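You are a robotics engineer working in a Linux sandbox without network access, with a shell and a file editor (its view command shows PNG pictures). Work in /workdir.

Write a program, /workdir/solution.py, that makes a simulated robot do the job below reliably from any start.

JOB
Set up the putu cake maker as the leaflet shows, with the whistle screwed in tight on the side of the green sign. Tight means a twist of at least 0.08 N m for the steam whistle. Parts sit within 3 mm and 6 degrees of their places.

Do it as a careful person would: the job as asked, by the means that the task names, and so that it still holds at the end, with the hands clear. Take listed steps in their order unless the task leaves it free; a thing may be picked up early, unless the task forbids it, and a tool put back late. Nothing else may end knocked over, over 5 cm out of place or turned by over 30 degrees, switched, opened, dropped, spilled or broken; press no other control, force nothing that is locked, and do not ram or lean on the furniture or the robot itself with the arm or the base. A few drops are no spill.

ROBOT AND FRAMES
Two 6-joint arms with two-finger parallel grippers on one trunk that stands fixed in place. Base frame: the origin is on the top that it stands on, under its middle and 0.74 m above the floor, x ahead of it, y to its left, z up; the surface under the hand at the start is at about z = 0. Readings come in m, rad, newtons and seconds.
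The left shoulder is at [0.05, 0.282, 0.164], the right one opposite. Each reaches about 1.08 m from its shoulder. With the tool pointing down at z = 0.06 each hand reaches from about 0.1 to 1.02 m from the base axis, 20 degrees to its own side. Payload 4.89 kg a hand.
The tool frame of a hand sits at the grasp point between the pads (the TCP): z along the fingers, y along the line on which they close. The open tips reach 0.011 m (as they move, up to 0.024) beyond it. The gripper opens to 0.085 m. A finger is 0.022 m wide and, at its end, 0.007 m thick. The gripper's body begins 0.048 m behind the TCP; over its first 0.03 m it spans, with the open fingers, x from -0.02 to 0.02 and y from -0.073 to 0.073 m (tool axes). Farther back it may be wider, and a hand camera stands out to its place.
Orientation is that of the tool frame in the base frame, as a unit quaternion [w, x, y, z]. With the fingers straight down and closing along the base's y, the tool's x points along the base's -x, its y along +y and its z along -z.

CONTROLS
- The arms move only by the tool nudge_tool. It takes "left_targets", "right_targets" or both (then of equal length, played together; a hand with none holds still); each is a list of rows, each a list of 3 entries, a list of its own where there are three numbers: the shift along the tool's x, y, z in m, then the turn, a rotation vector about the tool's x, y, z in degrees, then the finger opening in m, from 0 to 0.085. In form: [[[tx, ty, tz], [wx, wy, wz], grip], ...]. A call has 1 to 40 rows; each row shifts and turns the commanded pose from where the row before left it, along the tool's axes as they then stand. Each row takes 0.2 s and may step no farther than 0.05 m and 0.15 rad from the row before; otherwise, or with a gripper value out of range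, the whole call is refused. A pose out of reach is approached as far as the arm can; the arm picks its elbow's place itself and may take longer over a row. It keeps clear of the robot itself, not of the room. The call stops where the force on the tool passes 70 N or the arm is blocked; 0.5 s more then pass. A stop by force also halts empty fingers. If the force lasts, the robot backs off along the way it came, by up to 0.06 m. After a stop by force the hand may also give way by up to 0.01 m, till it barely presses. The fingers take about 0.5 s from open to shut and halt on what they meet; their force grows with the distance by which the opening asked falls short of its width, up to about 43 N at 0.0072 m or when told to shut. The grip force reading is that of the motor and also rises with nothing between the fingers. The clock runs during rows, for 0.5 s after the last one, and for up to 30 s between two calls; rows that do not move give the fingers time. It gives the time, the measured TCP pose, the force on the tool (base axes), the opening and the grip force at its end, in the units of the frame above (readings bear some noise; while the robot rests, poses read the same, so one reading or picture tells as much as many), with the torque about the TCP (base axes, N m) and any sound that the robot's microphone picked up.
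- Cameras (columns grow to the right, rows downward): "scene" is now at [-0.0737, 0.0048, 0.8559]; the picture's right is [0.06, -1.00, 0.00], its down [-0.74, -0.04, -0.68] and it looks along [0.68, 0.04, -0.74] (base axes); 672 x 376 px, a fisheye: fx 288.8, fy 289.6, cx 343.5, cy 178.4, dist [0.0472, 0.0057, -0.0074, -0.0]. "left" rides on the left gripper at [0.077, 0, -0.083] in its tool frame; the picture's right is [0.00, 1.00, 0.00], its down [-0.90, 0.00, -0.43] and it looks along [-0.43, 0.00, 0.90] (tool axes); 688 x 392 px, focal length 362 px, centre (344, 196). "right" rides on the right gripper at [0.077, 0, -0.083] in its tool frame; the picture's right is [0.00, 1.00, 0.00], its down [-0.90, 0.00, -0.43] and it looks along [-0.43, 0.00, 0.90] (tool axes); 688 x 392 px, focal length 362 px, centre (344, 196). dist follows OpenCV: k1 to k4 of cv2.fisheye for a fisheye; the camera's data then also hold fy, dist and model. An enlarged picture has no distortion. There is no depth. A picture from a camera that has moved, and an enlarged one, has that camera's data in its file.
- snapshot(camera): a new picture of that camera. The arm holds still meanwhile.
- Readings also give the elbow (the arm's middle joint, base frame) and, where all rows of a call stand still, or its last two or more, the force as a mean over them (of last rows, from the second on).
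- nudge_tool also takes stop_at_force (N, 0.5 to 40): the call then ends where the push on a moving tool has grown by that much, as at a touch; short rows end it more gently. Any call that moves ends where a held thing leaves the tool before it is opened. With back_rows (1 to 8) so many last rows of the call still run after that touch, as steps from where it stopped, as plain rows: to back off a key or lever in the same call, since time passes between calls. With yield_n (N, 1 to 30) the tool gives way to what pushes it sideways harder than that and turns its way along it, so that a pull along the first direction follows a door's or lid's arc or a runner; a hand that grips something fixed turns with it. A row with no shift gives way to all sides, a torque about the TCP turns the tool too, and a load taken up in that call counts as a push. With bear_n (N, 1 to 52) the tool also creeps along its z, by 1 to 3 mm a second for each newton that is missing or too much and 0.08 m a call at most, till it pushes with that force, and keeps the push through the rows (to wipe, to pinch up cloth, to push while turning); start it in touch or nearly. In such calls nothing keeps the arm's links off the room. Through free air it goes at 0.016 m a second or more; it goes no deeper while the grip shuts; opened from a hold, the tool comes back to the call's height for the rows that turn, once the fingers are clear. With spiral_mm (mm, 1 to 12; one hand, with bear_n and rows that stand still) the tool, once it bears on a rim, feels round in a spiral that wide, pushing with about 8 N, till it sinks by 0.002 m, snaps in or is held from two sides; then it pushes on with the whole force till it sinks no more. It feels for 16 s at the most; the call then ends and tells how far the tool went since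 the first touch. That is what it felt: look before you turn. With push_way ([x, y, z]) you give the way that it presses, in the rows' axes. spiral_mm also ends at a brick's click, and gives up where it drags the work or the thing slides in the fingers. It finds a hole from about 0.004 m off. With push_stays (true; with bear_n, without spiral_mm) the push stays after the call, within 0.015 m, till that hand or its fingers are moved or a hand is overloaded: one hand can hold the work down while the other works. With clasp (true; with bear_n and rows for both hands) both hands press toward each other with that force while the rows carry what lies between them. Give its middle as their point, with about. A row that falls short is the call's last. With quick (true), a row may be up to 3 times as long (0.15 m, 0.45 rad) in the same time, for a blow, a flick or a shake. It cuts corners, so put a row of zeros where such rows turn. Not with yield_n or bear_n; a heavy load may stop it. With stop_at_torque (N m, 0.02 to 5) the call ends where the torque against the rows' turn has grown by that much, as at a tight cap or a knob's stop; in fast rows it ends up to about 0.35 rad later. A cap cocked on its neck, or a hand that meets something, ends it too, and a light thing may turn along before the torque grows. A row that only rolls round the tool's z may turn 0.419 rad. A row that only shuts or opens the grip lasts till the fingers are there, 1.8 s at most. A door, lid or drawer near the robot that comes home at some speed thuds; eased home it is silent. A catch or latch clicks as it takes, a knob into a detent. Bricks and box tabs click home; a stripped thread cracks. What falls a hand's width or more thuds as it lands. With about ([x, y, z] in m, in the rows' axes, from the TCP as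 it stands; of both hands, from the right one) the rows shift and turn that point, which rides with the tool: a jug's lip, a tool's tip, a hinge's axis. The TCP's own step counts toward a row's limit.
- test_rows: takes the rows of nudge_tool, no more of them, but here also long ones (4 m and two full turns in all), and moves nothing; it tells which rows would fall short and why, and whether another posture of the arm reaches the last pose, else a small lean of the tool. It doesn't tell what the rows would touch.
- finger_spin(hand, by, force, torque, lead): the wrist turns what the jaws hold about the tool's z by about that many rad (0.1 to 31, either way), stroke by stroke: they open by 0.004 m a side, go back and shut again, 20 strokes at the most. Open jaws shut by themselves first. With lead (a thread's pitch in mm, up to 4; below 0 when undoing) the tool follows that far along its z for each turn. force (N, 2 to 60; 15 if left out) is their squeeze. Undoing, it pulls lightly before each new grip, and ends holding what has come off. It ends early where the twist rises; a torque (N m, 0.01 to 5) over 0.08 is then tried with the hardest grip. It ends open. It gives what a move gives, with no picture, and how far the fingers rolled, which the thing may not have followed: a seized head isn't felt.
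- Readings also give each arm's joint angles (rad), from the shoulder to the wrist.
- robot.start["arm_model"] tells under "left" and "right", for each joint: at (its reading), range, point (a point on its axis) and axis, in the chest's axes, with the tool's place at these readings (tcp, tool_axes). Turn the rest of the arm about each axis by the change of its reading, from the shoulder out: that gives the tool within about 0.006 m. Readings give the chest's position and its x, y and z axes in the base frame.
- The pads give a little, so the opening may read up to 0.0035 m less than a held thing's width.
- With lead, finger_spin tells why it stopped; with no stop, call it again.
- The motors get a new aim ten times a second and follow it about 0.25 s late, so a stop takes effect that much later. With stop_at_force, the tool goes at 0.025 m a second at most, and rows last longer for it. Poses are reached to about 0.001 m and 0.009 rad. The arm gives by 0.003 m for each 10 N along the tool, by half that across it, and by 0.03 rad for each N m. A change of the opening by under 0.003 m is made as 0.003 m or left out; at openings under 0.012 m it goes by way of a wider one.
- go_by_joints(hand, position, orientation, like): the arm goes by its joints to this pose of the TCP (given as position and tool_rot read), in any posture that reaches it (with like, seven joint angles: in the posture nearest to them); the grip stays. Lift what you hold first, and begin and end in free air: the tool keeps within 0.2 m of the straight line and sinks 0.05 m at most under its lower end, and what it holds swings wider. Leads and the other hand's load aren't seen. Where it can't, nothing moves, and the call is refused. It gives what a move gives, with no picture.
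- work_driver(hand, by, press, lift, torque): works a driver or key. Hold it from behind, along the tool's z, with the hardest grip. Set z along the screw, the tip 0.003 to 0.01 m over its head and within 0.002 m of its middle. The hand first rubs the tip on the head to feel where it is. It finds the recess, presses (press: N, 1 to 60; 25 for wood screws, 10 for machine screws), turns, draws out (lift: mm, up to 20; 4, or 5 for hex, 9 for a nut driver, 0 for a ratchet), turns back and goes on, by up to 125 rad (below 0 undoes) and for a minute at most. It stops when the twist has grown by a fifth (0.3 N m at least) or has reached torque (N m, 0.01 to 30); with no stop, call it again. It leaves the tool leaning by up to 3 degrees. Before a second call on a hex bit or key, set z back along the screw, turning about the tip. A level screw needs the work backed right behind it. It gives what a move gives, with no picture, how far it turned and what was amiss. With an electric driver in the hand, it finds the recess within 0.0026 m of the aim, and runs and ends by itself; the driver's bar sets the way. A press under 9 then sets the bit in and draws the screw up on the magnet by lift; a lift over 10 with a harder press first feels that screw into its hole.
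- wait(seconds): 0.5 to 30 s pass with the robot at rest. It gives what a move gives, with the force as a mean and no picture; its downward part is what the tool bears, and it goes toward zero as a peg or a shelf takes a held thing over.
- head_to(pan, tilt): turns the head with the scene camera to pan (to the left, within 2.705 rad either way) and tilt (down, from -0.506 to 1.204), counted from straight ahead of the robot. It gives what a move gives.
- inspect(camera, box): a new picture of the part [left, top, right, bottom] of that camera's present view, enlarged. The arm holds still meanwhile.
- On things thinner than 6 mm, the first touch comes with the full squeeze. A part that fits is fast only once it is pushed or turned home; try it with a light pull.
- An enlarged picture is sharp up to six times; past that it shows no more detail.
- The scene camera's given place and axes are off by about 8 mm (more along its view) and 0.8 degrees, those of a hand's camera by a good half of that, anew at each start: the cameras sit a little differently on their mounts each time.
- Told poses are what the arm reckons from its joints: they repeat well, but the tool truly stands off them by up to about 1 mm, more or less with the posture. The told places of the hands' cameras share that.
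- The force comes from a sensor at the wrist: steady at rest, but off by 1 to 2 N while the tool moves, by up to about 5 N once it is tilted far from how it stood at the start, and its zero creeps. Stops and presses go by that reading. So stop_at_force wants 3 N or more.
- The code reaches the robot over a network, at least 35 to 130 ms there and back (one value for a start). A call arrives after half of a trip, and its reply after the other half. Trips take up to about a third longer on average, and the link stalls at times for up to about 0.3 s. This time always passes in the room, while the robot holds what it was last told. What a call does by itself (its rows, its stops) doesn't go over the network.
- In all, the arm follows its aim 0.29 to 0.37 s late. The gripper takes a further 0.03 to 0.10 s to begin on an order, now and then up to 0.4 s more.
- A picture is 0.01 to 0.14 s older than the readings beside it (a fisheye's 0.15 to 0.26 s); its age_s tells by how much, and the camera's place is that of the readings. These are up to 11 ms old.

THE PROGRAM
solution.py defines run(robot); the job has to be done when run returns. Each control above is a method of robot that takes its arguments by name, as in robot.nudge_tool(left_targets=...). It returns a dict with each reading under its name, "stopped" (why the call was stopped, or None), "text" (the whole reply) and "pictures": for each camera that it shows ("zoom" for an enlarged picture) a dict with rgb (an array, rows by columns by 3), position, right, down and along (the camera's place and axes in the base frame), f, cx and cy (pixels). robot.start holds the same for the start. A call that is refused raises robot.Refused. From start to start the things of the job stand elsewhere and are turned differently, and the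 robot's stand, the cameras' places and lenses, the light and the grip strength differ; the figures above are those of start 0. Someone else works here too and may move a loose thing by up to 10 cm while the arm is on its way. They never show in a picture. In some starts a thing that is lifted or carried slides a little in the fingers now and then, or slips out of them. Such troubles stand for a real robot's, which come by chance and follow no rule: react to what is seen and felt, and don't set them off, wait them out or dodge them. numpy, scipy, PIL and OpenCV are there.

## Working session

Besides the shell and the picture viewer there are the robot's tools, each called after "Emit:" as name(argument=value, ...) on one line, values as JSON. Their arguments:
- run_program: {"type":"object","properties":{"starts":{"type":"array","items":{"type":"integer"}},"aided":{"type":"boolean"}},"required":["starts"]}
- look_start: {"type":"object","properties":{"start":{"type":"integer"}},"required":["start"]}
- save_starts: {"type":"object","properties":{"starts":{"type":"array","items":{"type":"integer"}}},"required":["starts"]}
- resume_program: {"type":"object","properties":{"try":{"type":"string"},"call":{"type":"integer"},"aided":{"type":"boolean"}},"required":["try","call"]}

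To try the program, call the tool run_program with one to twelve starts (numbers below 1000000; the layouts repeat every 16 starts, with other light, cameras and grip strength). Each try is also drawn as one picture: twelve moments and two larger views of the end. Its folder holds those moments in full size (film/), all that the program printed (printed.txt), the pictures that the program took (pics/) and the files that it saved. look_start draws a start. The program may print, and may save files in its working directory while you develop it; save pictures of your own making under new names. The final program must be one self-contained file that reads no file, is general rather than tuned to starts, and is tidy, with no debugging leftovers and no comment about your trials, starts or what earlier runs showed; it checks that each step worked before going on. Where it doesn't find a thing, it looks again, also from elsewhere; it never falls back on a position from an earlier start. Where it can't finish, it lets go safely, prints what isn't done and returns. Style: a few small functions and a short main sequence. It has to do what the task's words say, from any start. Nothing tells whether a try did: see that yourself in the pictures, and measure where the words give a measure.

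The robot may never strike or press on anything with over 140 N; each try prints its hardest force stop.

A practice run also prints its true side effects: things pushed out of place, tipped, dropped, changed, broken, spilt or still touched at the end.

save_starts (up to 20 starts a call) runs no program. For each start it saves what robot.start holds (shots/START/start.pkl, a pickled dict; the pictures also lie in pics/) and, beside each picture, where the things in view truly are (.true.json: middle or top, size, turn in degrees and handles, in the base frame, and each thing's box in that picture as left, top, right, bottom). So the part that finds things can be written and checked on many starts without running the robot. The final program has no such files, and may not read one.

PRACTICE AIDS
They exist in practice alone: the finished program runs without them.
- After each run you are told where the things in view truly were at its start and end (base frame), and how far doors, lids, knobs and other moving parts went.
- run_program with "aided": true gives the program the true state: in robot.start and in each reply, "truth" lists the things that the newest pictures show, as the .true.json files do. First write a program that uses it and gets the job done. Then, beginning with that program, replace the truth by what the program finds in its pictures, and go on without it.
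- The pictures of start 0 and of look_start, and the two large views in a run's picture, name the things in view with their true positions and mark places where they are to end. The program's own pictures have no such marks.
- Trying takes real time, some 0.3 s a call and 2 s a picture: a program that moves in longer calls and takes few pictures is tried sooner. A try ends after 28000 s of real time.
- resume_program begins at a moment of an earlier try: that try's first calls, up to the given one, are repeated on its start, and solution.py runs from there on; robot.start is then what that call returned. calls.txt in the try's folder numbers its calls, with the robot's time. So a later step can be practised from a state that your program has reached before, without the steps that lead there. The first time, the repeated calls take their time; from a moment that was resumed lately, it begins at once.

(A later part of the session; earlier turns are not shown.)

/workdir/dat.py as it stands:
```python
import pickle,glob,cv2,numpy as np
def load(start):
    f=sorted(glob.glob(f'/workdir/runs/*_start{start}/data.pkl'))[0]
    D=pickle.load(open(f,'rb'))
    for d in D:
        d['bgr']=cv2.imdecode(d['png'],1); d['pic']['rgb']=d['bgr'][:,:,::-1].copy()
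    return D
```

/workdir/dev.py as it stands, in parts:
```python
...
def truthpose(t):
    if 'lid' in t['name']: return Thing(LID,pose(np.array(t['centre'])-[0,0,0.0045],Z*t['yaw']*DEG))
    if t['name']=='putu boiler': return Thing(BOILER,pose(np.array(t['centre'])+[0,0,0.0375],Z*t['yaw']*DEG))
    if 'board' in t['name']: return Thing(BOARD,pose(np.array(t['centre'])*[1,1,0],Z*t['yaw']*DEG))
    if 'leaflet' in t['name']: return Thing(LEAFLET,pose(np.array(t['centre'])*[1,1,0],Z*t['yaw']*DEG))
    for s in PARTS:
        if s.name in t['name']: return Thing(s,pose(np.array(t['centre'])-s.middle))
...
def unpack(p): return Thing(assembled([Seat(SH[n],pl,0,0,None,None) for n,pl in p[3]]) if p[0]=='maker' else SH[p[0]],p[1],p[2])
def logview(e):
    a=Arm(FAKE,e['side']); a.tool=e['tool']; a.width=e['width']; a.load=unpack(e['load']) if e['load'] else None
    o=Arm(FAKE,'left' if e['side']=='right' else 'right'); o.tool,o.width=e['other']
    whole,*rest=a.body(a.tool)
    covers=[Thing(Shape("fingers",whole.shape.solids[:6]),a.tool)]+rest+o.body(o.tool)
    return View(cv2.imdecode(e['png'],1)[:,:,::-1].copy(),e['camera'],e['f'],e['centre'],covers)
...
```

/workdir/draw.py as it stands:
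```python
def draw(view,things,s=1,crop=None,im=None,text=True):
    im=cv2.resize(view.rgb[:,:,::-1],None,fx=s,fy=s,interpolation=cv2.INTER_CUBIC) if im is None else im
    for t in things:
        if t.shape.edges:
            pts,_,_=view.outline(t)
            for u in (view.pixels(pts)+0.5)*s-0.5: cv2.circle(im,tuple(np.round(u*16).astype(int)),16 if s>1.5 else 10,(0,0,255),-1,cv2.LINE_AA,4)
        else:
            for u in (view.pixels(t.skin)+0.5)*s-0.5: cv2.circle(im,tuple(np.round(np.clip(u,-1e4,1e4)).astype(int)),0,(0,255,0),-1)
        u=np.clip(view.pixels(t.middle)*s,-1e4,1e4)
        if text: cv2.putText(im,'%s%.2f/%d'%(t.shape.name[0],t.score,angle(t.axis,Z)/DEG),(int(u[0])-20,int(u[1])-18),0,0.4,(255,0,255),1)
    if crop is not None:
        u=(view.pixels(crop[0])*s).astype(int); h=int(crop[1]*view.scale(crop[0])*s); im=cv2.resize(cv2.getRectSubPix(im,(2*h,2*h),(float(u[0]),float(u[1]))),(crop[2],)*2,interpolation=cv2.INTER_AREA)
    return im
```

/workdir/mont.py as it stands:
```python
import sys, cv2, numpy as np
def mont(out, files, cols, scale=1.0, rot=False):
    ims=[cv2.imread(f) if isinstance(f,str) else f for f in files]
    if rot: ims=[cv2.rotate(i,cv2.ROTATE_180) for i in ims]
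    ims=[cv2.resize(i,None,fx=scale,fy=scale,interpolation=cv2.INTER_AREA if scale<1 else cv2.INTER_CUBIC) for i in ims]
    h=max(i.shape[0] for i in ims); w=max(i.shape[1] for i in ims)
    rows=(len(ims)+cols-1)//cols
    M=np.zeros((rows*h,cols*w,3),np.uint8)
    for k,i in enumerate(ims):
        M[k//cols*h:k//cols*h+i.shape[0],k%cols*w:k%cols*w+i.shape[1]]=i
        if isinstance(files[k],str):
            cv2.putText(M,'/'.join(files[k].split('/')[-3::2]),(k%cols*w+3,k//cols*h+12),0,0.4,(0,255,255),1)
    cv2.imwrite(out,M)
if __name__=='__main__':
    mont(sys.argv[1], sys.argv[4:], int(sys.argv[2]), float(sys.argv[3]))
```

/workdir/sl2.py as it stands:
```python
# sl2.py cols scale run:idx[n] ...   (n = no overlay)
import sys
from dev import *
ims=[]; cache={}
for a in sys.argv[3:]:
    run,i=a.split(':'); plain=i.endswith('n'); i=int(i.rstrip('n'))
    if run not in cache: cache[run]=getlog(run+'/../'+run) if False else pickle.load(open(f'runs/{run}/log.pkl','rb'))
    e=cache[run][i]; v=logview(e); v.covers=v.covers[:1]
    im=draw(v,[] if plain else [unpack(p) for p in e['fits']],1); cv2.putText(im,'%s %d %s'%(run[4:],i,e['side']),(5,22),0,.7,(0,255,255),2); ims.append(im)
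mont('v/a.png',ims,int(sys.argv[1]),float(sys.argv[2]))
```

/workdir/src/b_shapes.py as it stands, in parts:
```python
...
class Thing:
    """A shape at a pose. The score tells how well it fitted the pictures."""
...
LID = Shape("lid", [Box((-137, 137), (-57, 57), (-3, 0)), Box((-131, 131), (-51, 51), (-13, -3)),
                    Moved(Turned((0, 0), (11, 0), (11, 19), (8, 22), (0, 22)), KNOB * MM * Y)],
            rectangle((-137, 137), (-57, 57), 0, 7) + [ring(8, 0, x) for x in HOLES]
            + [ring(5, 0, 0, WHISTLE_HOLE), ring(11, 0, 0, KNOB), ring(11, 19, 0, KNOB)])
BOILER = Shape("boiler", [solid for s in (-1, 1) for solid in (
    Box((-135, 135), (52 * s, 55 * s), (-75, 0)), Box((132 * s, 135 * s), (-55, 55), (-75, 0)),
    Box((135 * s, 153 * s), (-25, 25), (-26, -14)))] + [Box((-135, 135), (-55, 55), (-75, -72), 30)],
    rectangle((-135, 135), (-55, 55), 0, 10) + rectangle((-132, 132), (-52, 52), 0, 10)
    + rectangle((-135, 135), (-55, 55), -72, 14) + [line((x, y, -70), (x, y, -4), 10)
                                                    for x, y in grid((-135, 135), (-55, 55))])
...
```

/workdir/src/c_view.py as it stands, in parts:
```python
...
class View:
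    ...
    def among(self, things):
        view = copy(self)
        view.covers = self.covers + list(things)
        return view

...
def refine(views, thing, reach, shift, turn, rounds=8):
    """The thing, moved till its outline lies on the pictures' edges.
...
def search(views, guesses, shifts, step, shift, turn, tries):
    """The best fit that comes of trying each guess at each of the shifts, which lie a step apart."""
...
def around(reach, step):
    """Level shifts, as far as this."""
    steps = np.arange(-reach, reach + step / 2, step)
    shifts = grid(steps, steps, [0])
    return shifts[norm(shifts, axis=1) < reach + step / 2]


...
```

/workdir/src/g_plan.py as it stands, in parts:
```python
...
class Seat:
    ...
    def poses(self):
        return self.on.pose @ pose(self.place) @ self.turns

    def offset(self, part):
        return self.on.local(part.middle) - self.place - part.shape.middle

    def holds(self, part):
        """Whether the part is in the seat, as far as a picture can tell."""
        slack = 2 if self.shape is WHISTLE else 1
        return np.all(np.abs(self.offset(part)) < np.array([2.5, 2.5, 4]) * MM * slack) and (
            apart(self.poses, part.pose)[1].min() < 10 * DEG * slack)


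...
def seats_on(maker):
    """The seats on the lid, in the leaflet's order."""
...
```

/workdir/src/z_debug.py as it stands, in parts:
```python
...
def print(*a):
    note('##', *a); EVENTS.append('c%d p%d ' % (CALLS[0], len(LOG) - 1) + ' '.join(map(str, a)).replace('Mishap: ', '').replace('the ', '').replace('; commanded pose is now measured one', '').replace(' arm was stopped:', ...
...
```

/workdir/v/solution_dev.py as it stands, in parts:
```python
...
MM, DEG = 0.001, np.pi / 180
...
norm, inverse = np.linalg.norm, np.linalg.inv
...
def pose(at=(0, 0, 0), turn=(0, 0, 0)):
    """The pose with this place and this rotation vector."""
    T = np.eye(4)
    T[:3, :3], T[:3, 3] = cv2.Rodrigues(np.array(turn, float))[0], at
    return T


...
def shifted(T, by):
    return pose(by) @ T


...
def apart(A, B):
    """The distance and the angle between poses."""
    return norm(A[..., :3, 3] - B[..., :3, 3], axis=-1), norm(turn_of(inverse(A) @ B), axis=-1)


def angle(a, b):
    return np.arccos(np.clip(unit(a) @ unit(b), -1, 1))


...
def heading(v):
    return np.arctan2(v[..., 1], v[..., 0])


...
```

View /workdir/v/a.png

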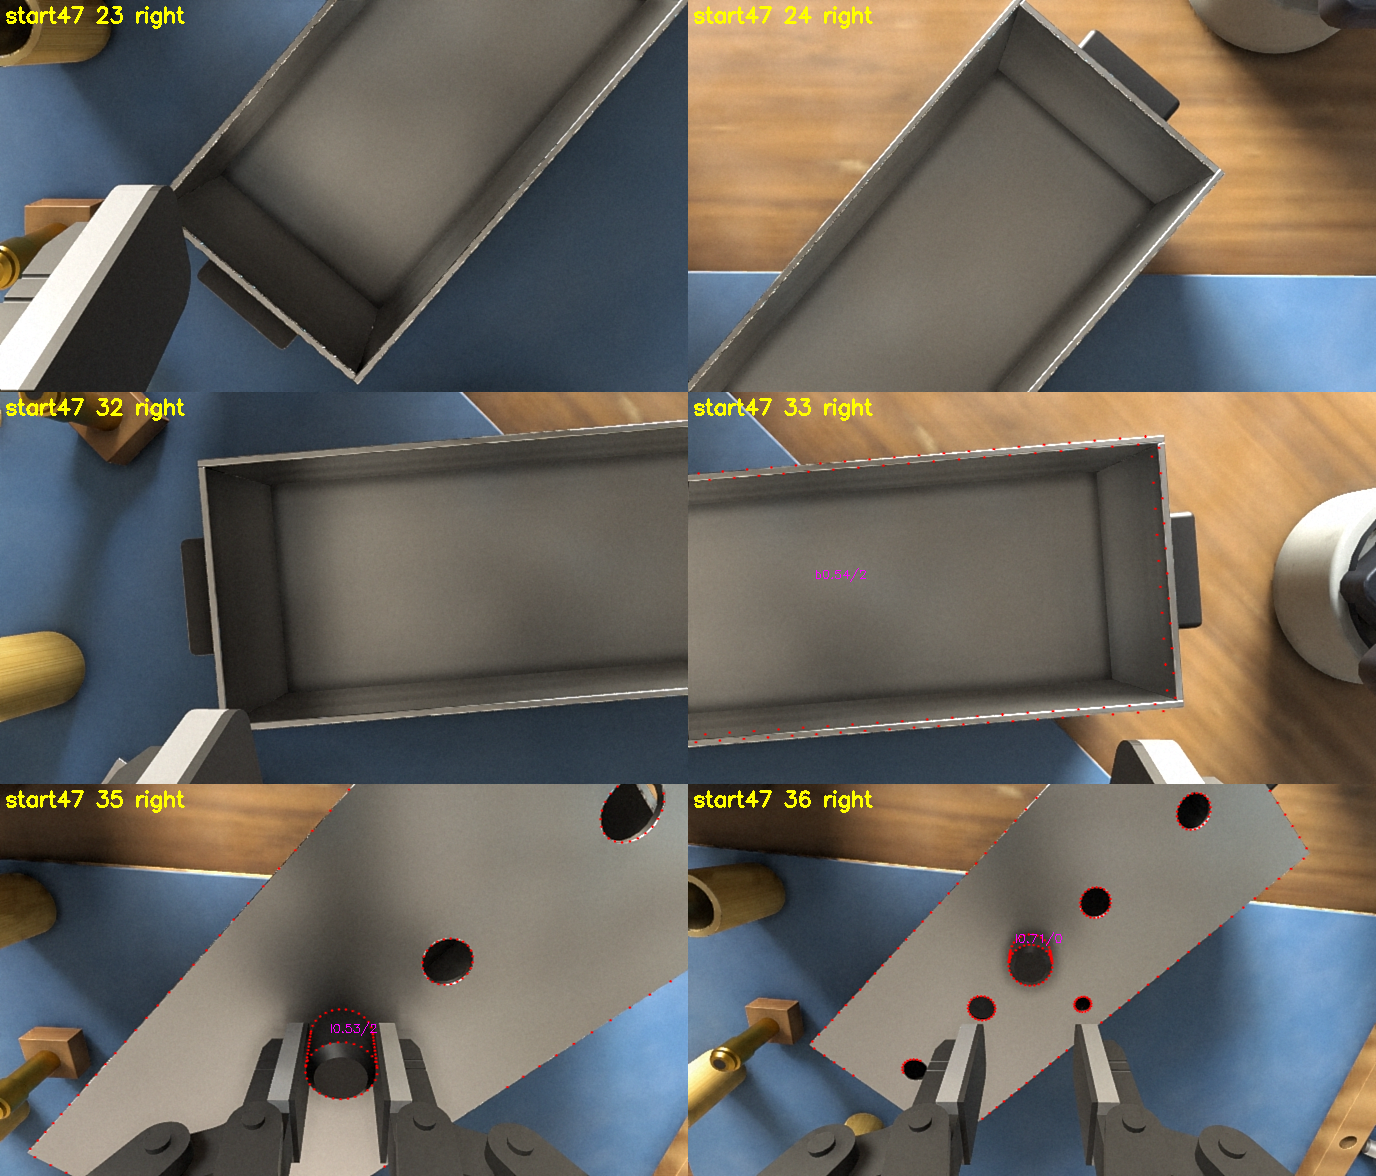

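```bash
cd /workdir && cat > t33.py <<'E'
from dev import *
import re,os
M=pickle.load(open('meas.pkl','rb'))
for f in sorted(glob.glob('runs/028_*')+glob.glob('runs/030_*')):
    L=pickle.load(open(f+'/log.pkl','rb'))
    for l in open(f+'/log.txt'):
        m=re.search(r' p(\d+) measure ',l)
        if m:
            p=int(m[1]); u=[t for t in L[p]['truth'] if t['name']=='putu boiler'][0]
            M.append((f[5:],L[p-1:p+1],[t for t in L[p]['things'] if t[0]=='boiler'][0],u))
print(len(M)); rng=np.random.default_rng(1)
res={k:[] for k in 'BCD'}; names=[]
for run,es,p,u in M:
    if u['tilt']>1: continue
    views=[logview(e) for e in es]
    true=truthpose(u)
    for _ in range(2):
        T=shifted(true.pose@pose(turn=rng.normal(0,[.7,.9,1.2])*DEG),rng.normal(0,[3,3,3])*MM)
        names.append(run)
        B=search(views,[Thing(BOILER,T@pose(turn=a*DEG*Z)) for a in (0,-1.5,1.5,-3,3)],around(15*MM,1.5*MM),1.5*MM,5*MM,0.03,5)
        F=pose([*T[:2,3],87*MM],heading(T[:3,0])*Z)
        C=search(views,[Thing(BOILER,F@pose(turn=a*DEG*Z)) for a in (0,-1.5,1.5,-3,3)],around(15*MM,1.5*MM),1.5*MM,5*MM,0.03,5)
        D=search(views,[Thing(BOILER,G@pose(turn=a*DEG*Z)) for G in (F,T) for a in (0,-1.5,1.5,-3,3)],around(15*MM,1.5*MM),1.5*MM,5*MM,0.03,8)
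        for k,f in zip('BCD',(B,C,D)): res[k].append((f.score,*((f.middle-u['centre'])*1e3),(heading(f.pose[:3,0])/DEG-u['yaw']+90)%180-90,angle(f.axis,Z)/DEG-u['tilt']))
for k,r in res.items():
    r=np.array(r); e=norm(r[:,1:3]-r[:,1:3].mean(0),axis=1); print(k,'score min %.2f med %.2f'%(r[:,0].min(),np.median(r[:,0])),'mean',r[:,1:].mean(0).round(2),'std',r[:,1:].std(0).round(2),'bad',(e>2).sum(),'of',len(r),[(names[i],r[i].round(1).tolist()) for i in np.argsort(-e)[:2]])
E
cat > t32.py <<'E'
from dev import *
import re,collections
D=[]
for f in sorted(glob.glob('runs/028_*')+glob.glob('runs/030_*')):
    L=pickle.load(open(f+'/log.pkl','rb')); rev=False
    for l in open(f+'/log.txt'):
        if '========' in l: rev='review' in l
        m=re.search(r' p(\d+) sits (\w+)',l)
        if m:
            e=L[int(m[1])]; part=unpack(e['fits'][-1])
            if part.shape is LID: continue
            D.append((f[5:],int(m[1]),m[2],rev,e))
pickle.dump(D,open('sits.pkl','wb')); print(len(D))
E
cat > t34.py <<'E'
from dev import *
import collections
D=pickle.load(open('sits.pkl','rb')); R=collections.defaultdict(list)
for run,p,ok,rev,e in D:
    part=unpack(e['fits'][-1]); mk=[q for q in e['fits'] if q[0]=='maker']
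    if not mk: continue
    maker=unpack(mk[0]); seat=min([s for s in seats_on(maker) if s.shape is part.shape],key=lambda s:norm(s.offset(part)))
    view=logview(e).among([maker]); T=seat.poses[apart(seat.poses,part.pose)[1].argmin()]
    row=[part.score,seat.holds(part)]
    for G in (T,shifted(T,-7*MM*Z),T@pose(turn=12*DEG*X)):
        s=refine([view],Thing(part.shape,G),2*MM,0.1*MM,1e-3); off=(s.pose-G)[:3,3]/MM
        row+=[s.score/part.score,norm(off[:2]),off[2]]
    R[part.shape.name,rev].append(row)
    if not seat.holds(part) or row[2]<0.75 or row[3]>2: print(run,p,part.shape.name,rev,np.round(row,2))
np.set_printoptions(linewidth=200,suppress=True)
for k,r in R.items(): print(k,len(r)); print(np.percentile(np.array(r,float),[0,5,50,95,100],axis=0).round(2))
E
export OMP_NUM_THREADS=1; (python3 t33.py > k0.txt 2>&1 &) ; python3 t32.py && python3 t34.py; sleep 45; cat k0.txt
```

```text
260
028_start1 47 whistle False [0.45 1.   0.33 0.04 0.01 0.39 0.01 0.   0.02 0.   0.  ]
028_start1 52 nozzle False [ 0.6   1.    0.61  0.12 -0.06  0.19  0.02  0.    0.11  0.   -0.  ]
028_start1 58 nozzle False [ 0.47  1.    0.69  0.11  0.05  0.35  0.01 -0.01  0.1   0.01 -0.  ]
028_start1 70 strainer False [ 0.44  1.    0.15  0.02  0.    0.18  0.01  0.    0.2   0.01 -0.  ]
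028_start1 76 mould False [ 0.55  1.    0.73  0.12  0.    0.26  0.05 -0.01  0.03  0.01 -0.  ]
028_start1 79 mould False [ 0.72  1.    0.32  0.1  -0.    0.25  0.09  0.    0.11  0.02 -0.  ]
028_start1 82 mould False [ 0.48  1.    0.61  0.14  0.    0.25  0.1   0.01  0.1   0.01 -0.  ]
028_start1 85 mould False [ 0.53  1.    0.24  0.04 -0.    0.18  0.02  0.    0.04  0.01 -0.  ]
028_start1 86 mould True [ 0.62  1.    0.26  0.04 -0.    0.35  0.02 -0.    0.08  0.01 -0.  ]
028_start10 33 whistle False [ 0.55  1.    0.26  0.04 -0.    0.12  0.03 -0.    0.03  0.01 -0.  ]
028_start10 38 nozzle False [ 0.57  1.    0.7   0.17 -0.05  0.24  0.02 -0.    0.1   0.01 -0.01]
028_start10 41 nozzle False [ 0.58  1.    0.67  0.16 -0.03  0.31  0.02 -0.01  0.11  0.    0.  ]
028_start10 50 strainer False [ 0.49  1.    0.44  0.07  0.    0.24  0.   -0.    0.23  0.03 -0.01]
028_start10 53 strainer False [ 0.49  1.    0.56  0.09 -0.01  0.17  0.01  0.    0.27  0.02  0.01]
028_start10 56 strainer False [ 0.47  1.    0.65  0.13 -0.01  0.11  0.01 -0.    0.26  0.02  0.  ]
028_start10 59 strainer False [0.44 1.   0.36 0.03 0.01 0.17 0.01 0.   0.24 0.02 0.  ]
028_start10 68 mould False [ 0.57  1.    0.7   0.11  0.01  0.39  0.09 -0.    0.06  0.01 -0.  ]
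028_start12 40 whistle False [ 0.57  1.    0.45  0.09  0.01  0.41  0.   -0.    0.02  0.01 -0.  ]
028_start12 45 nozzle False [ 0.62  1.    0.59  0.14 -0.06  0.19  0.03  0.    0.11  0.01 -0.  ]
028_start12 49 nozzle False [ 0.72  1.    0.54  0.19  0.    0.48  0.1   0.01  0.09  0.01 -0.  ]
028_start12 58 strainer False [ 0.53  1.    0.33  0.06  0.01  0.19  0.01  0.    0.19  0.03 -0.  ]
028_start12 61 strainer False [ 0.54  1.    0.29  0.05 -0.    0.22  0.02 -0.01  0.25  0.02  0.  ]
028_start12 64 strainer False [ 0.52  1.    0.2   0.05 -0.    0.26  0.01 -0.    0.33  0.01 -0.  ]
028_start12 72 strainer False [ 0.51  1.    0.43  0.09 -0.01  0.18  0.03 -0.    0.38  0.03 -0.  ]
028_start12 75 mould False [ 0.76  1.    0.74  0.22  0.01  0.59  0.17  0.    0.06  0.   -0.  ]
028_start12 78 mould False [ 0.57  1.    0.54  0.05 -0.01  0.42  0.03  0.    0.02  0.01 -0.  ]
028_start12 84 mould False [ 0.64  1.    0.69  0.05 -0.    0.29  0.02  0.    0.08  0.   -0.  ]
028_start12 85 mould True [ 0.62  1.    0.57  0.02 -0.    0.54  0.02  0.    0.07  0.04 -0.  ]
028_start14 36 whistle False [ 0.5   1.    0.36  0.08  0.01  0.41  0.   -0.    0.02  0.    0.  ]
028_start14 56 strainer False [ 0.52  1.    0.57  0.13 -0.01  0.22  0.03  0.    0.18  0.03  0.01]
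028_start14 73 strainer False [ 0.5   1.    0.43  0.06 -0.01  0.2   0.02  0.    0.27  0.    0.  ]
028_start14 76 strainer False [ 0.5   1.    0.51  0.05 -0.01  0.13  0.    0.    0.39  0.02  0.  ]
028_start14 79 strainer False [ 0.46  1.    0.38  0.08 -0.    0.07  0.02  0.    0.27  0.02 -0.01]
028_start14 82 mould False [ 0.69  1.    0.27  0.02 -0.    0.34  0.    0.    0.05  0.    0.  ]
028_start14 91 mould False [ 0.75  1.    0.41  0.05 -0.    0.36  0.05 -0.    0.08  0.02  0.  ]
028_start2 30 whistle False [ 0.5   1.    0.38  0.06  0.01  0.34  0.   -0.    0.02  0.    0.  ]
028_start2 35 nozzle False [ 0.55  1.    0.65  0.13  0.05  0.42  0.05 -0.03  0.15  0.02 -0.  ]
028_start2 44 nozzle False [ 0.66  1.    0.32  0.04 -0.02  0.23  0.04  0.01  0.1   0.01 -0.  ]
028_start2 47 strainer False [ 0.52  1.    0.51  0.03  0.01  0.18  0.01  0.    0.36  0.01 -0.  ]
028_start2 50 strainer False [ 0.52  1.    0.18  0.04  0.01  0.19  0.02  0.    0.43  0.03 -0.01]
028_start2 53 strainer False [ 0.48  1.    0.47  0.08 -0.01  0.23  0.02 -0.01  0.26  0.03  0.01]
028_start2 56 strainer False [ 0.45  1.    0.41  0.08 -0.    0.28  0.01 -0.    0.27  0.02 -0.  ]
028_start2 65 mould False [ 0.64  1.    0.66  0.06 -0.04  0.25  0.07  0.01  0.09  0.01  0.  ]
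028_start2 68 mould False [0.4  1.   0.48 0.01 0.   0.28 0.04 0.01 0.18 0.01 0.01]
028_start2 69 mould True [ 0.68  1.    0.24  0.05 -0.    0.59  0.03 -0.    0.19  0.05 -0.  ]
028_start4 53 strainer False [ 0.5   1.    0.33  0.03 -0.    0.33  0.02  0.    0.32  0.04 -0.  ]
028_start4 56 strainer False [ 0.48  1.    0.38  0.05  0.    0.26  0.01  0.    0.24  0.04 -0.  ]
028_start4 59 strainer False [ 0.52  1.    0.68  0.11 -0.04  0.13  0.01  0.    0.33  0.02 -0.  ]
028_start4 70 mould False [ 0.67  1.    0.45  0.07  0.01  0.22  0.01  0.    0.08  0.01 -0.  ]
028_start4 73 mould False [0.54 1.   0.72 0.16 0.01 0.34 0.09 0.   0.1  0.   0.  ]
028_start4 79 mould False [ 0.73  1.    0.48  0.1  -0.01  0.41  0.05  0.    0.07  0.04 -0.  ]
028_start7 31 whistle False [ 0.48  0.    0.1   0.02  0.    0.12  0.02 -0.    0.02  0.   -0.  ]
028_start7 59 strainer False [ 0.44  1.    0.4   0.09 -0.01  0.23  0.02 -0.01  0.18  0.03  0.  ]
028_start7 67 strainer False [ 0.46  1.    0.37  0.02  0.    0.17  0.   -0.    0.22  0.02 -0.  ]
028_start7 70 strainer False [ 0.47  1.    0.67  0.08 -0.03  0.1   0.02 -0.    0.26  0.02  0.  ]
028_start7 73 strainer False [ 0.45  1.    0.27  0.04  0.    0.16  0.01  0.    0.44  0.02 -0.  ]
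028_start7 79 mould False [ 0.56  1.    0.46  0.07 -0.    0.38  0.04  0.01  0.06  0.    0.  ]
028_start7 82 mould False [ 0.63  1.    0.6   0.03 -0.05  0.3   0.06  0.01  0.06  0.01 -0.  ]
028_start7 86 mould True [ 0.55  1.    0.42  0.04 -0.    0.52  0.05  0.    0.17  0.01 -0.  ]
030_start35 37 whistle False [ 0.55  1.    0.51  0.11  0.02  0.36  0.02  0.    0.02  0.   -0.  ]
030_start35 42 nozzle False [ 0.66  1.    0.69  0.19 -0.05  0.21  0.02 -0.01  0.1   0.02  0.01]
030_start35 51 nozzle False [ 0.67  1.    0.59  0.16 -0.    0.1   0.01  0.01  0.05  0.01 -0.02]
030_start35 54 strainer False [ 0.55  1.    0.26  0.06 -0.    0.22  0.01 -0.    0.28  0.   -0.  ]
030_start35 62 strainer False [ 0.51  1.    0.25  0.05  0.01  0.23  0.02 -0.    0.25  0.02  0.01]
030_start35 65 strainer False [0.55 1.   0.2  0.03 0.01 0.17 0.01 0.   0.2  0.03 0.  ]
030_start35 68 strainer False [ 0.51  1.    0.32  0.08  0.01  0.23  0.02  0.    0.41  0.04 -0.01]
030_start35 71 mould False [ 0.62  1.    0.5   0.05 -0.    0.36  0.06 -0.01  0.04  0.01 -0.  ]
030_start35 74 mould False [ 0.57  1.    0.61  0.16 -0.02  0.36  0.17  0.01  0.08  0.01 -0.  ]
030_start35 77 mould False [0.7  1.   0.56 0.07 0.01 0.29 0.03 0.   0.15 0.01 0.  ]
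030_start35 80 mould False [ 0.65  1.    0.2   0.03 -0.01  0.21  0.04  0.01  0.11  0.01  0.  ]
030_start35 81 mould True [ 0.69  1.    0.4   0.05  0.    0.43  0.04  0.    0.1   0.05 -0.  ]
030_start35 82 mould True [ 0.63  1.    0.3   0.05  0.    0.5   0.06 -0.    0.13  0.    0.  ]
030_start35 83 mould True [ 0.68  1.    0.31  0.04 -0.    0.46  0.01 -0.    0.06  0.05 -0.  ]
030_start35 84 mould True [ 0.66  1.    0.18  0.02  0.    0.17  0.01  0.    0.11  0.01 -0.  ]
030_start37 29 whistle False [ 0.56  1.    0.58  0.11  0.02  0.4   0.01 -0.    0.07  0.01 -0.  ]
030_start37 46 strainer False [ 0.47  1.    0.3   0.06 -0.    0.21  0.01 -0.    0.32  0.03  0.01]
030_start37 52 strainer False [ 0.54  1.    0.66  0.14 -0.01  0.2   0.02 -0.01  0.16  0.05 -0.  ]
030_start37 55 strainer False [ 0.57  1.    0.41  0.09 -0.01  0.12  0.01  0.    0.22  0.02  0.01]
030_start37 58 mould False [ 0.73  1.    0.51  0.12  0.    0.56  0.1  -0.01  0.08  0.    0.  ]
030_start37 61 mould False [ 0.66  1.    0.54  0.04  0.    0.58  0.05 -0.    0.11  0.02 -0.  ]
030_start37 64 mould False [ 0.59  1.    0.46  0.14 -0.01  0.28  0.13  0.01  0.06  0.01 -0.  ]
030_start37 67 mould False [ 0.76  1.    0.26  0.07  0.    0.26  0.07 -0.    0.11  0.04  0.  ]
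030_start37 68 mould True [ 0.58  1.    0.21  0.01  0.    0.36  0.01 -0.    0.18  0.03  0.  ]
030_start37 69 mould True [ 0.66  1.    0.42  0.02 -0.    0.36  0.03  0.    0.13  0.03  0.  ]
030_start37 70 mould True [ 0.59  1.    0.33  0.03  0.    0.36  0.04 -0.    0.1   0.04 -0.  ]
030_start37 71 mould True [ 0.57  1.    0.27  0.01 -0.    0.37  0.03 -0.    0.11  0.02  0.  ]
030_start38 30 whistle False [ 0.47  1.    0.55  0.1   0.01  0.41  0.01 -0.    0.03  0.   -0.  ]
030_start38 47 strainer False [ 0.5   1.    0.41  0.04 -0.    0.14  0.01  0.    0.33  0.02  0.  ]
030_start38 53 strainer False [0.46 1.   0.32 0.03 0.   0.18 0.01 0.   0.15 0.02 0.01]
030_start38 59 mould False [ 0.74  1.    0.32  0.11 -0.01  0.33  0.09  0.    0.06  0.02  0.  ]
030_start38 62 mould False [ 0.57  1.    0.7   0.16 -0.04  0.32  0.13  0.    0.1   0.01  0.  ]
030_start38 65 mould False [ 0.65  1.    0.16  0.03 -0.    0.29  0.04 -0.01  0.1   0.01  0.  ]
030_start38 68 mould False [ 0.79  1.    0.36  0.1  -0.01  0.36  0.06  0.    0.09  0.04 -0.  ]
030_start38 69 mould True [ 0.64  1.    0.27  0.02  0.    0.46  0.03  0.    0.09  0.   -0.  ]
030_start38 70 mould True [ 0.63  1.    0.31  0.04  0.    0.43  0.05 -0.    0.17  0.03  0.  ]
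030_start38 71 mould True [ 0.67  1.    0.18  0.01 -0.    0.22  0.02 -0.    0.14  0.02  0.  ]
030_start38 72 mould True [ 0.65  1.    0.26  0.03  0.    0.32  0.04 -0.    0.13  0.01 -0.  ]
030_start40 65 whistle False [ 0.52  1.    0.39  0.07  0.01  0.36  0.03  0.    0.01  0.   -0.  ]
030_start40 82 strainer False [0.49 1.   0.26 0.03 0.   0.2  0.01 0.   0.21 0.05 0.  ]
030_start40 90 strainer False [ 0.51  1.    0.55  0.05 -0.01  0.1   0.03 -0.    0.3   0.02 -0.01]
030_start40 93 strainer False [ 0.5   1.    0.45  0.11 -0.01  0.28  0.02 -0.01  0.29  0.01 -0.01]
030_start40 96 strainer False [ 0.52  1.    0.36  0.03 -0.01  0.12  0.04 -0.    0.3   0.03  0.  ]
030_start40 105 mould False [ 0.76  1.    0.68  0.22 -0.01  0.47  0.1   0.    0.03  0.01  0.  ]
030_start40 108 mould False [ 0.57  1.    0.6   0.1   0.    0.24  0.06 -0.02  0.06  0.01  0.  ]
030_start40 109 mould True [ 0.62  1.    0.52  0.06  0.    0.54  0.02  0.    0.06  0.05 -0.  ]
030_start40 110 mould True [ 0.74  1.    0.31  0.07  0.    0.36  0.05 -0.    0.08  0.04 -0.  ]
030_start40 111 mould True [ 0.69  1.    0.33  0.09 -0.    0.47  0.03  0.    0.03  0.02  0.  ]
030_start40 112 mould True [ 0.7   1.    0.28  0.04  0.    0.17  0.01  0.    0.12  0.02 -0.  ]
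030_start41 38 whistle False [0.56 1.   0.74 0.12 0.05 0.25 0.04 0.01 0.04 0.01 0.  ]
030_start41 66 strainer False [ 0.53  1.    0.39  0.09 -0.    0.23  0.03 -0.01  0.36  0.02 -0.  ]
030_start41 69 strainer False [ 0.51  1.    0.74  0.15  0.02  0.4   0.03 -0.01  0.15  0.01 -0.  ]
030_start41 72 strainer False [ 0.56  1.    0.47  0.08 -0.01  0.25  0.03  0.    0.3   0.04  0.  ]
030_start41 75 strainer False [ 0.48  1.    0.65  0.13 -0.01  0.2   0.04  0.    0.34  0.02 -0.  ]
030_start41 78 mould False [ 0.57  1.    0.61  0.07  0.02  0.2   0.07  0.01  0.03  0.   -0.  ]
030_start41 81 mould False [ 0.45  1.    0.68  0.14 -0.01  0.22  0.1   0.    0.06  0.01 -0.  ]
030_start41 84 mould False [ 0.8   1.    0.54  0.12 -0.    0.35  0.07  0.    0.08  0.04  0.  ]
030_start41 87 mould False [ 0.65  1.    0.34  0.13 -0.01  0.27  0.11  0.    0.07  0.04 -0.  ]
030_start41 88 mould True [ 0.58  1.    0.75  0.1   0.    0.47  0.01  0.    0.16  0.04 -0.  ]
030_start41 89 mould True [ 0.58  1.    0.62  0.09  0.    0.37  0.02  0.    0.04  0.02 -0.  ]
030_start41 90 mould True [ 0.61  1.    0.31  0.05 -0.    0.42  0.01  0.    0.05  0.03 -0.  ]
030_start41 91 mould True [0.57 1.   0.31 0.04 0.   0.25 0.01 0.   0.12 0.03 0.  ]
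030_start45 34 whistle False [0.53 1.   0.46 0.11 0.01 0.34 0.04 0.   0.01 0.   0.  ]
030_start45 48 nozzle False [ 0.61  0.    0.1   0.01 -0.03  0.04  0.01  0.01  0.13  0.01  0.  ]
030_start45 53 nozzle False [0.61 0.   0.32 0.04 0.   0.23 0.01 0.   0.2  0.01 0.  ]
030_start45 59 strainer False [ 0.5   1.    0.22  0.03  0.01  0.25  0.01 -0.    0.16  0.02 -0.01]
030_start45 62 strainer False [0.48 1.   0.29 0.05 0.01 0.32 0.03 0.   0.24 0.02 0.01]
030_start45 65 strainer False [ 0.53  1.    0.44  0.1  -0.01  0.6   0.05 -0.    0.25  0.04 -0.  ]
030_start45 68 strainer False [ 0.52  1.    0.54  0.09 -0.02  0.14  0.03 -0.    0.27  0.04  0.01]
030_start45 71 mould False [ 0.54  1.    0.41  0.07 -0.02  0.33  0.06 -0.02  0.07  0.01  0.  ]
030_start45 74 mould False [ 0.5   1.    0.6   0.12  0.    0.47  0.07  0.    0.03  0.01 -0.  ]
030_start45 77 mould False [ 0.68  1.    0.37  0.1   0.01  0.31  0.05 -0.    0.05  0.02  0.  ]
030_start45 81 mould False [ 0.42  1.    0.4   0.07 -0.    0.3   0.09  0.01  0.41  0.    0.  ]
030_start45 82 mould True [ 0.6   0.    0.22  0.01  0.    0.26  0.01 -0.    0.22  0.05  0.  ]
030_start45 84 mould True [ 0.48  1.    0.45  0.04 -0.    0.54  0.03  0.    0.17  0.   -0.  ]
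030_start45 85 mould True [ 0.62  1.    0.35  0.07  0.    0.48  0.04 -0.    0.14  0.04  0.  ]
030_start45 96 mould False [ 0.64  0.    0.16  0.02 -0.    0.29  0.02  0.    0.25  0.03  0.  ]
030_start45 99 mould False [ 0.65  1.    0.55  0.21  0.    0.23  0.12  0.    0.12  0.   -0.  ]
030_start45 100 mould True [ 0.53  0.    0.42  0.03  0.    0.48  0.01 -0.    0.05  0.03 -0.  ]
030_start45 101 mould True [ 0.63  0.    0.45  0.04 -0.    0.52  0.04  0.    0.17  0.01  0.  ]
030_start45 103 mould True [ 0.64  1.    0.71  0.12  0.    0.45  0.02  0.    0.15  0.02 -0.  ]
030_start45 134 mould False [ 0.57  1.    0.42  0.01  0.    0.45  0.03 -0.    0.22  0.03  0.  ]
030_start47 52 whistle False [ 0.51  1.    0.43  0.08  0.01  0.39  0.02 -0.    0.03  0.01  0.  ]
030_start47 69 strainer False [ 0.46  1.    0.66  0.1  -0.02  0.15  0.01 -0.    0.33  0.01  0.  ]
030_start47 72 strainer False [ 0.45  1.    0.6   0.06 -0.02  0.12  0.01  0.    0.4   0.01  0.  ]
030_start47 75 strainer False [0.48 1.   0.27 0.03 0.01 0.19 0.01 0.   0.1  0.01 0.  ]
030_start47 78 strainer False [ 0.62  1.    0.4   0.12 -0.    0.39  0.02  0.    0.23  0.02  0.  ]
030_start47 90 mould False [ 0.52  1.    0.62  0.1  -0.    0.48  0.1   0.01  0.06  0.01 -0.  ]
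030_start47 93 mould True [ 0.61  1.    0.73  0.07  0.    0.44  0.    0.    0.06  0.01 -0.  ]
030_start47 94 mould True [ 0.61  1.    0.66  0.1  -0.    0.65  0.02  0.01  0.16  0.06 -0.01]
030_start48 54 strainer False [ 0.58  1.    0.42  0.08  0.    0.12  0.02  0.    0.38  0.02 -0.  ]
030_start48 57 strainer False [ 0.53  1.    0.56  0.04 -0.02  0.15  0.01  0.    0.31  0.01  0.  ]
030_start48 60 strainer False [ 0.54  1.    0.24  0.02  0.01  0.18  0.01 -0.    0.13  0.01 -0.  ]
030_start48 63 strainer False [0.49 1.   0.37 0.09 0.01 0.07 0.03 0.   0.21 0.   0.  ]
030_start48 73 mould False [ 0.62  1.    0.39  0.06 -0.02  0.29  0.06  0.01  0.04  0.01  0.  ]
030_start48 76 mould False [ 0.68  1.    0.32  0.06 -0.    0.36  0.04 -0.    0.09  0.03 -0.  ]
030_start48 80 mould False [ 0.79  1.    0.28  0.07  0.01  0.25  0.04  0.    0.1   0.01 -0.  ]
030_start48 83 mould False [ 0.59  1.    0.58  0.07 -0.    0.31  0.06  0.01  0.1   0.01  0.  ]
030_start48 84 mould True [ 0.59  1.    0.29  0.01  0.    0.35  0.02 -0.    0.15  0.05 -0.  ]
030_start48 85 mould True [ 0.62  1.    0.53  0.01  0.    0.5   0.01  0.    0.13  0.   -0.  ]
030_start48 86 mould True [ 0.63  1.    0.36  0.02  0.    0.42  0.03 -0.    0.18  0.01 -0.  ]
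030_start48 87 mould True [ 0.67  1.    0.29  0.05  0.    0.42  0.05 -0.    0.1   0.01 -0.  ]
('whistle', False) 32
[[ 0.    0.     nan  0.   -0.04   nan  0.   -0.01   nan  0.   -0.  ]
 [ 0.46  1.     nan  0.03 -0.     nan  0.   -0.     nan  0.   -0.  ]
 [ 0.53  1.     nan  0.09  0.02   nan  0.02  0.     nan  0.   -0.  ]
 [ 0.64  1.     nan  0.12  0.06   nan  0.05  0.01   nan  0.01  0.  ]
 [ 0.66  1.     nan  0.15  0.08   nan  0.06  0.01   nan  0.01  0.  ]]
('nozzle', False) 62
[[ 0.47  0.    0.1   0.01 -0.14  0.03  0.   -0.03  0.05  0.   -0.02]
 [ 0.52  1.    0.54  0.03 -0.08  0.09  0.01 -0.02  0.06  0.   -0.01]
 [ 0.61  1.    0.87  0.16 -0.02  0.27  0.02 -0.01  0.1   0.01  0.  ]
 [ 0.7   1.    0.98  0.23  0.07  0.48  0.05  0.01  0.15  0.02  0.  ]
 [ 0.74  1.    0.99  0.27  0.11  0.5   0.1   0.01  0.2   0.02  0.01]]
('strainer', False) 60
[[ 0.42  1.    0.15  0.01 -0.04  0.07  0.   -0.01  0.1   0.   -0.01]
 [ 0.44  1.    0.2   0.02 -0.02  0.1   0.   -0.01  0.15  0.01 -0.01]
 [ 0.5   1.    0.41  0.06 -0.    0.19  0.02  0.    0.27  0.02 -0.  ]
 [ 0.56  1.    0.97  0.13  0.01  0.33  0.03  0.    0.4   0.04  0.01]
 [ 0.62  1.    1.01  0.15  0.02  0.6   0.05  0.    0.44  0.05  0.01]]
('mould', False) 63
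[[ 0.4   0.    0.16  0.01 -0.06  0.18  0.   -0.02  0.02  0.   -0.  ]
 [ 0.48  1.    0.24  0.02 -0.04  0.2   0.02 -0.01  0.03  0.   -0.  ]
 [ 0.62  1.    0.6   0.08 -0.    0.3   0.06  0.    0.08  0.01  0.  ]
 [ 0.77  1.    0.93  0.2   0.01  0.59  0.14  0.01  0.18  0.04  0.  ]
 [ 0.8   1.    0.95  0.22  0.03  0.7   0.17  0.01  0.41  0.04  0.01]]
('mould', True) 43
[[ 0.48  0.    0.18  0.01 -0.    0.17  0.   -0.    0.03  0.   -0.01]
 [ 0.55  0.1   0.21  0.01 -0.    0.22  0.01 -0.    0.05  0.   -0.  ]
 [ 0.62  1.    0.36  0.04  0.    0.44  0.02  0.    0.12  0.03 -0.  ]
 [ 0.69  1.    0.85  0.1   0.    0.58  0.05  0.01  0.18  0.05  0.  ]
 [ 0.74  1.    0.88  0.12  0.01  0.65  0.07  0.01  0.22  0.06  0.  ]]/workdir/t34.py:12: RuntimeWarning: invalid value encountered in scalar divide
  row+=[s.score/part.score,norm(off[:2]),off[2]]
```

```bash
cd /workdir && cat k0.txt; sed -i 's/2\*MM,0.1\*MM,1e-3)/2*MM,float(sys.argv[1])*MM,float(sys.argv[2]))/; s/^import collections/import collections,sys/; s/    if not seat.holds(part) or row\[2\]<0.75 or row\[3\]>2: print/    if not seat.holds(part): print/; s/s.score\/part.score/s.score\/max(part.score,.1)/; s/\[0,5,50,95,100\]/[0,10,90,100]/' t34.py; export OMP_NUM_THREADS=1; python3 t34.py 1.0 0.01
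```

```text
47
B score min 0.49 med 0.75 mean [ 0.42  0.01 -0.8  -0.14  0.41] std [0.8  0.53 1.15 0.27 0.63] bad 3 of 88 [('028_start4', [0.5, 4.1, -0.4, 2.4, 0.6, 2.7]), ('022_start6', [0.6, -0.6, -2.3, -4.1, -0.6, 2.4])]
C score min 0.56 med 0.78 mean [ 0.39  0.07 -0.85 -0.13  0.16] std [0.69 0.4  0.19 0.23 0.09] bad 0 of 88 [('023_start10', [0.8, 1.9, -1.0, -0.8, -0.3, 0.2]), ('023_start10', [0.8, 1.9, -1.0, -0.8, -0.3, 0.2])]
D score min 0.58 med 0.78 mean [ 0.39  0.07 -0.84 -0.13  0.19] std [0.7  0.4  0.21 0.24 0.23] bad 0 of 88 [('023_start10', [0.8, 1.9, -1.0, -0.8, -0.3, 0.2]), ('023_start10', [0.8, 1.9, -1.0, -0.8, -0.3, 0.2])]
028_start7 31 whistle False [0.48 0.   0.08 0.25 0.02 0.13 0.44 0.02 0.06 1.03 0.12]
030_start45 48 nozzle False [ 0.61  0.    0.72  2.3  -0.45  0.03  0.16  0.26  0.15  0.47  0.13]
030_start45 53 nozzle False [ 0.61  0.    0.31  0.32  0.09  0.26  0.38 -0.12  0.25  0.43  0.14]
030_start45 82 mould True [0.6  0.   0.95 1.47 0.75 0.5  0.76 0.18 0.28 0.55 0.03]
030_start45 96 mould False [ 0.64  0.    0.33  0.73  0.05  0.4   0.83 -0.07  0.28  0.37 -0.07]
030_start45 100 mould True [ 0.53  0.    0.95  1.02 -0.33  0.58  0.61  0.41  0.14  0.99 -0.21]
030_start45 101 mould True [ 0.63  0.    0.73  1.09 -0.05  0.56  0.28  0.05  0.17  0.07 -0.06]
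('whistle', False) 32
[[ 0.    0.    0.    0.07 -0.34  0.    0.06 -0.33  0.    0.01 -0.25]
 [ 0.48  1.    0.89  0.11 -0.02  0.21  0.15 -0.19  0.02  0.12 -0.09]
 [ 0.62  1.    1.01  0.47  0.91  0.42  0.49  0.15  0.06  0.6   0.06]
 [ 0.66  1.    1.05  0.71  1.19  0.7   0.5   0.31  0.09  1.27  0.16]]
('nozzle', False) 62
[[ 0.47  0.    0.31  0.03 -1.31  0.03  0.03 -0.75  0.06  0.1  -0.34]
 [ 0.54  1.    0.96  0.13 -0.66  0.18  0.13 -0.57  0.08  0.21 -0.17]
 [ 0.69  1.    1.    0.67  0.    0.49  0.58  0.48  0.17  0.66  0.2 ]
 [ 0.74  1.    1.01  2.3   0.17  0.69  0.82  2.01  0.25  1.17  0.38]]
('strainer', False) 60
[[ 0.42  1.    0.66  0.11 -0.6   0.12  0.1  -0.23  0.13  0.12 -0.6 ]
 [ 0.45  1.    0.94  0.36 -0.29  0.2   0.27 -0.12  0.24  0.22 -0.3 ]
 [ 0.54  1.    1.01  1.15  0.31  0.67  1.1   0.51  0.5   0.8   0.28]
 [ 0.62  1.    1.04  1.29  0.55  0.81  1.32  0.75  0.6   1.19  0.43]]
('mould', False) 63
[[ 0.4   0.    0.33  0.15 -1.62  0.22  0.02 -1.36  0.02  0.08 -0.35]
 [ 0.53  1.    0.75  0.25 -1.11  0.3   0.34 -0.92  0.05  0.19 -0.13]
 [ 0.75  1.    1.01  1.18  0.01  0.67  1.05  0.65  0.15  0.88  0.12]
 [ 0.8   1.    1.1   1.54  0.5   0.76  1.56  0.91  0.42  1.49  0.56]]
('mould', True) 43
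[[ 0.48  0.    0.4   0.14 -0.54  0.38  0.15 -0.09  0.11  0.06 -0.4 ]
 [ 0.57  1.    0.88  0.41 -0.33  0.49  0.22 -0.01  0.13  0.29 -0.25]
 [ 0.68  1.    1.01  1.23  0.3   0.72  0.86  0.87  0.27  1.25  0.02]
 [ 0.74  1.    1.02  1.68  0.95  0.86  1.19  1.32  0.33  1.61  0.2 ]]
```

```bash
cd /workdir && grep -n -A12 "^def assembled" src/b_shapes.py; grep -h "recheck .* maker" runs/028_*/log.txt runs/030_*/log.txt | sed 's/.*score \([0-9.]*\).*/\1/' | sort -n | awk '{a[NR]=$1} END{print NR,a[1],a[int(NR*.01)],a[int(NR*.05)],a[int(NR*.25)],a[int(NR/2)],a[NR]}'; grep -h "recheck .* maker" runs/030_start48/log.txt | sed 's/.* p\([0-9]*\) .*score \([0-9.]*\).*/\1:\2/' | tr '\n' ' '; OMP_NUM_THREADS=1 python3 sl2.py 2 1 030_start48:65 030_start48:65n 030_start48:75 030_start48:82
```

```text
246:def assembled(seats):
247-    """The shape of the closed boiler with parts in these seats, in the lid's frame."""
248-    solids, edges = LID.solids + [Moved(solid, -3 * MM * Z) for solid in BOILER.solids], list(LID.edges)
249-    for seat in seats:
250-        solids += [Moved(solid, seat.place) for solid in seat.shape.solids]
251-        edges += [(points + seat.place, along) for points, along in seat.shape.edges]
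252-    return Shape("maker", solids, edges, MIXED)
253-
254-
255-def tip(opening):
256-    """How far the finger tips reach beyond the TCP."""
257-    return np.sqrt((57.5 * MM) ** 2 - (opening / 2 - 5.5 * MM) ** 2) - 33 * MM
258-
497 0.15 0.35 0.42 0.48 0.55 0.79
36:0.67 37:0.64 38:0.69 39:0.72 41:0.68 42:0.69 44:0.62 45:0.65 47:0.66 48:0.67 50:0.65 51:0.65 53:0.64 54:0.66 56:0.57 57:0.60 59:0.56 60:0.55 62:0.53 63:0.50 65:0.25 72:0.49 73:0.53 75:0.54 76:0.52 79:0.46 80:0.49 82:0.49 83:0.56 84:0.46 85:0.44 86:0.44 87:0.48 
```

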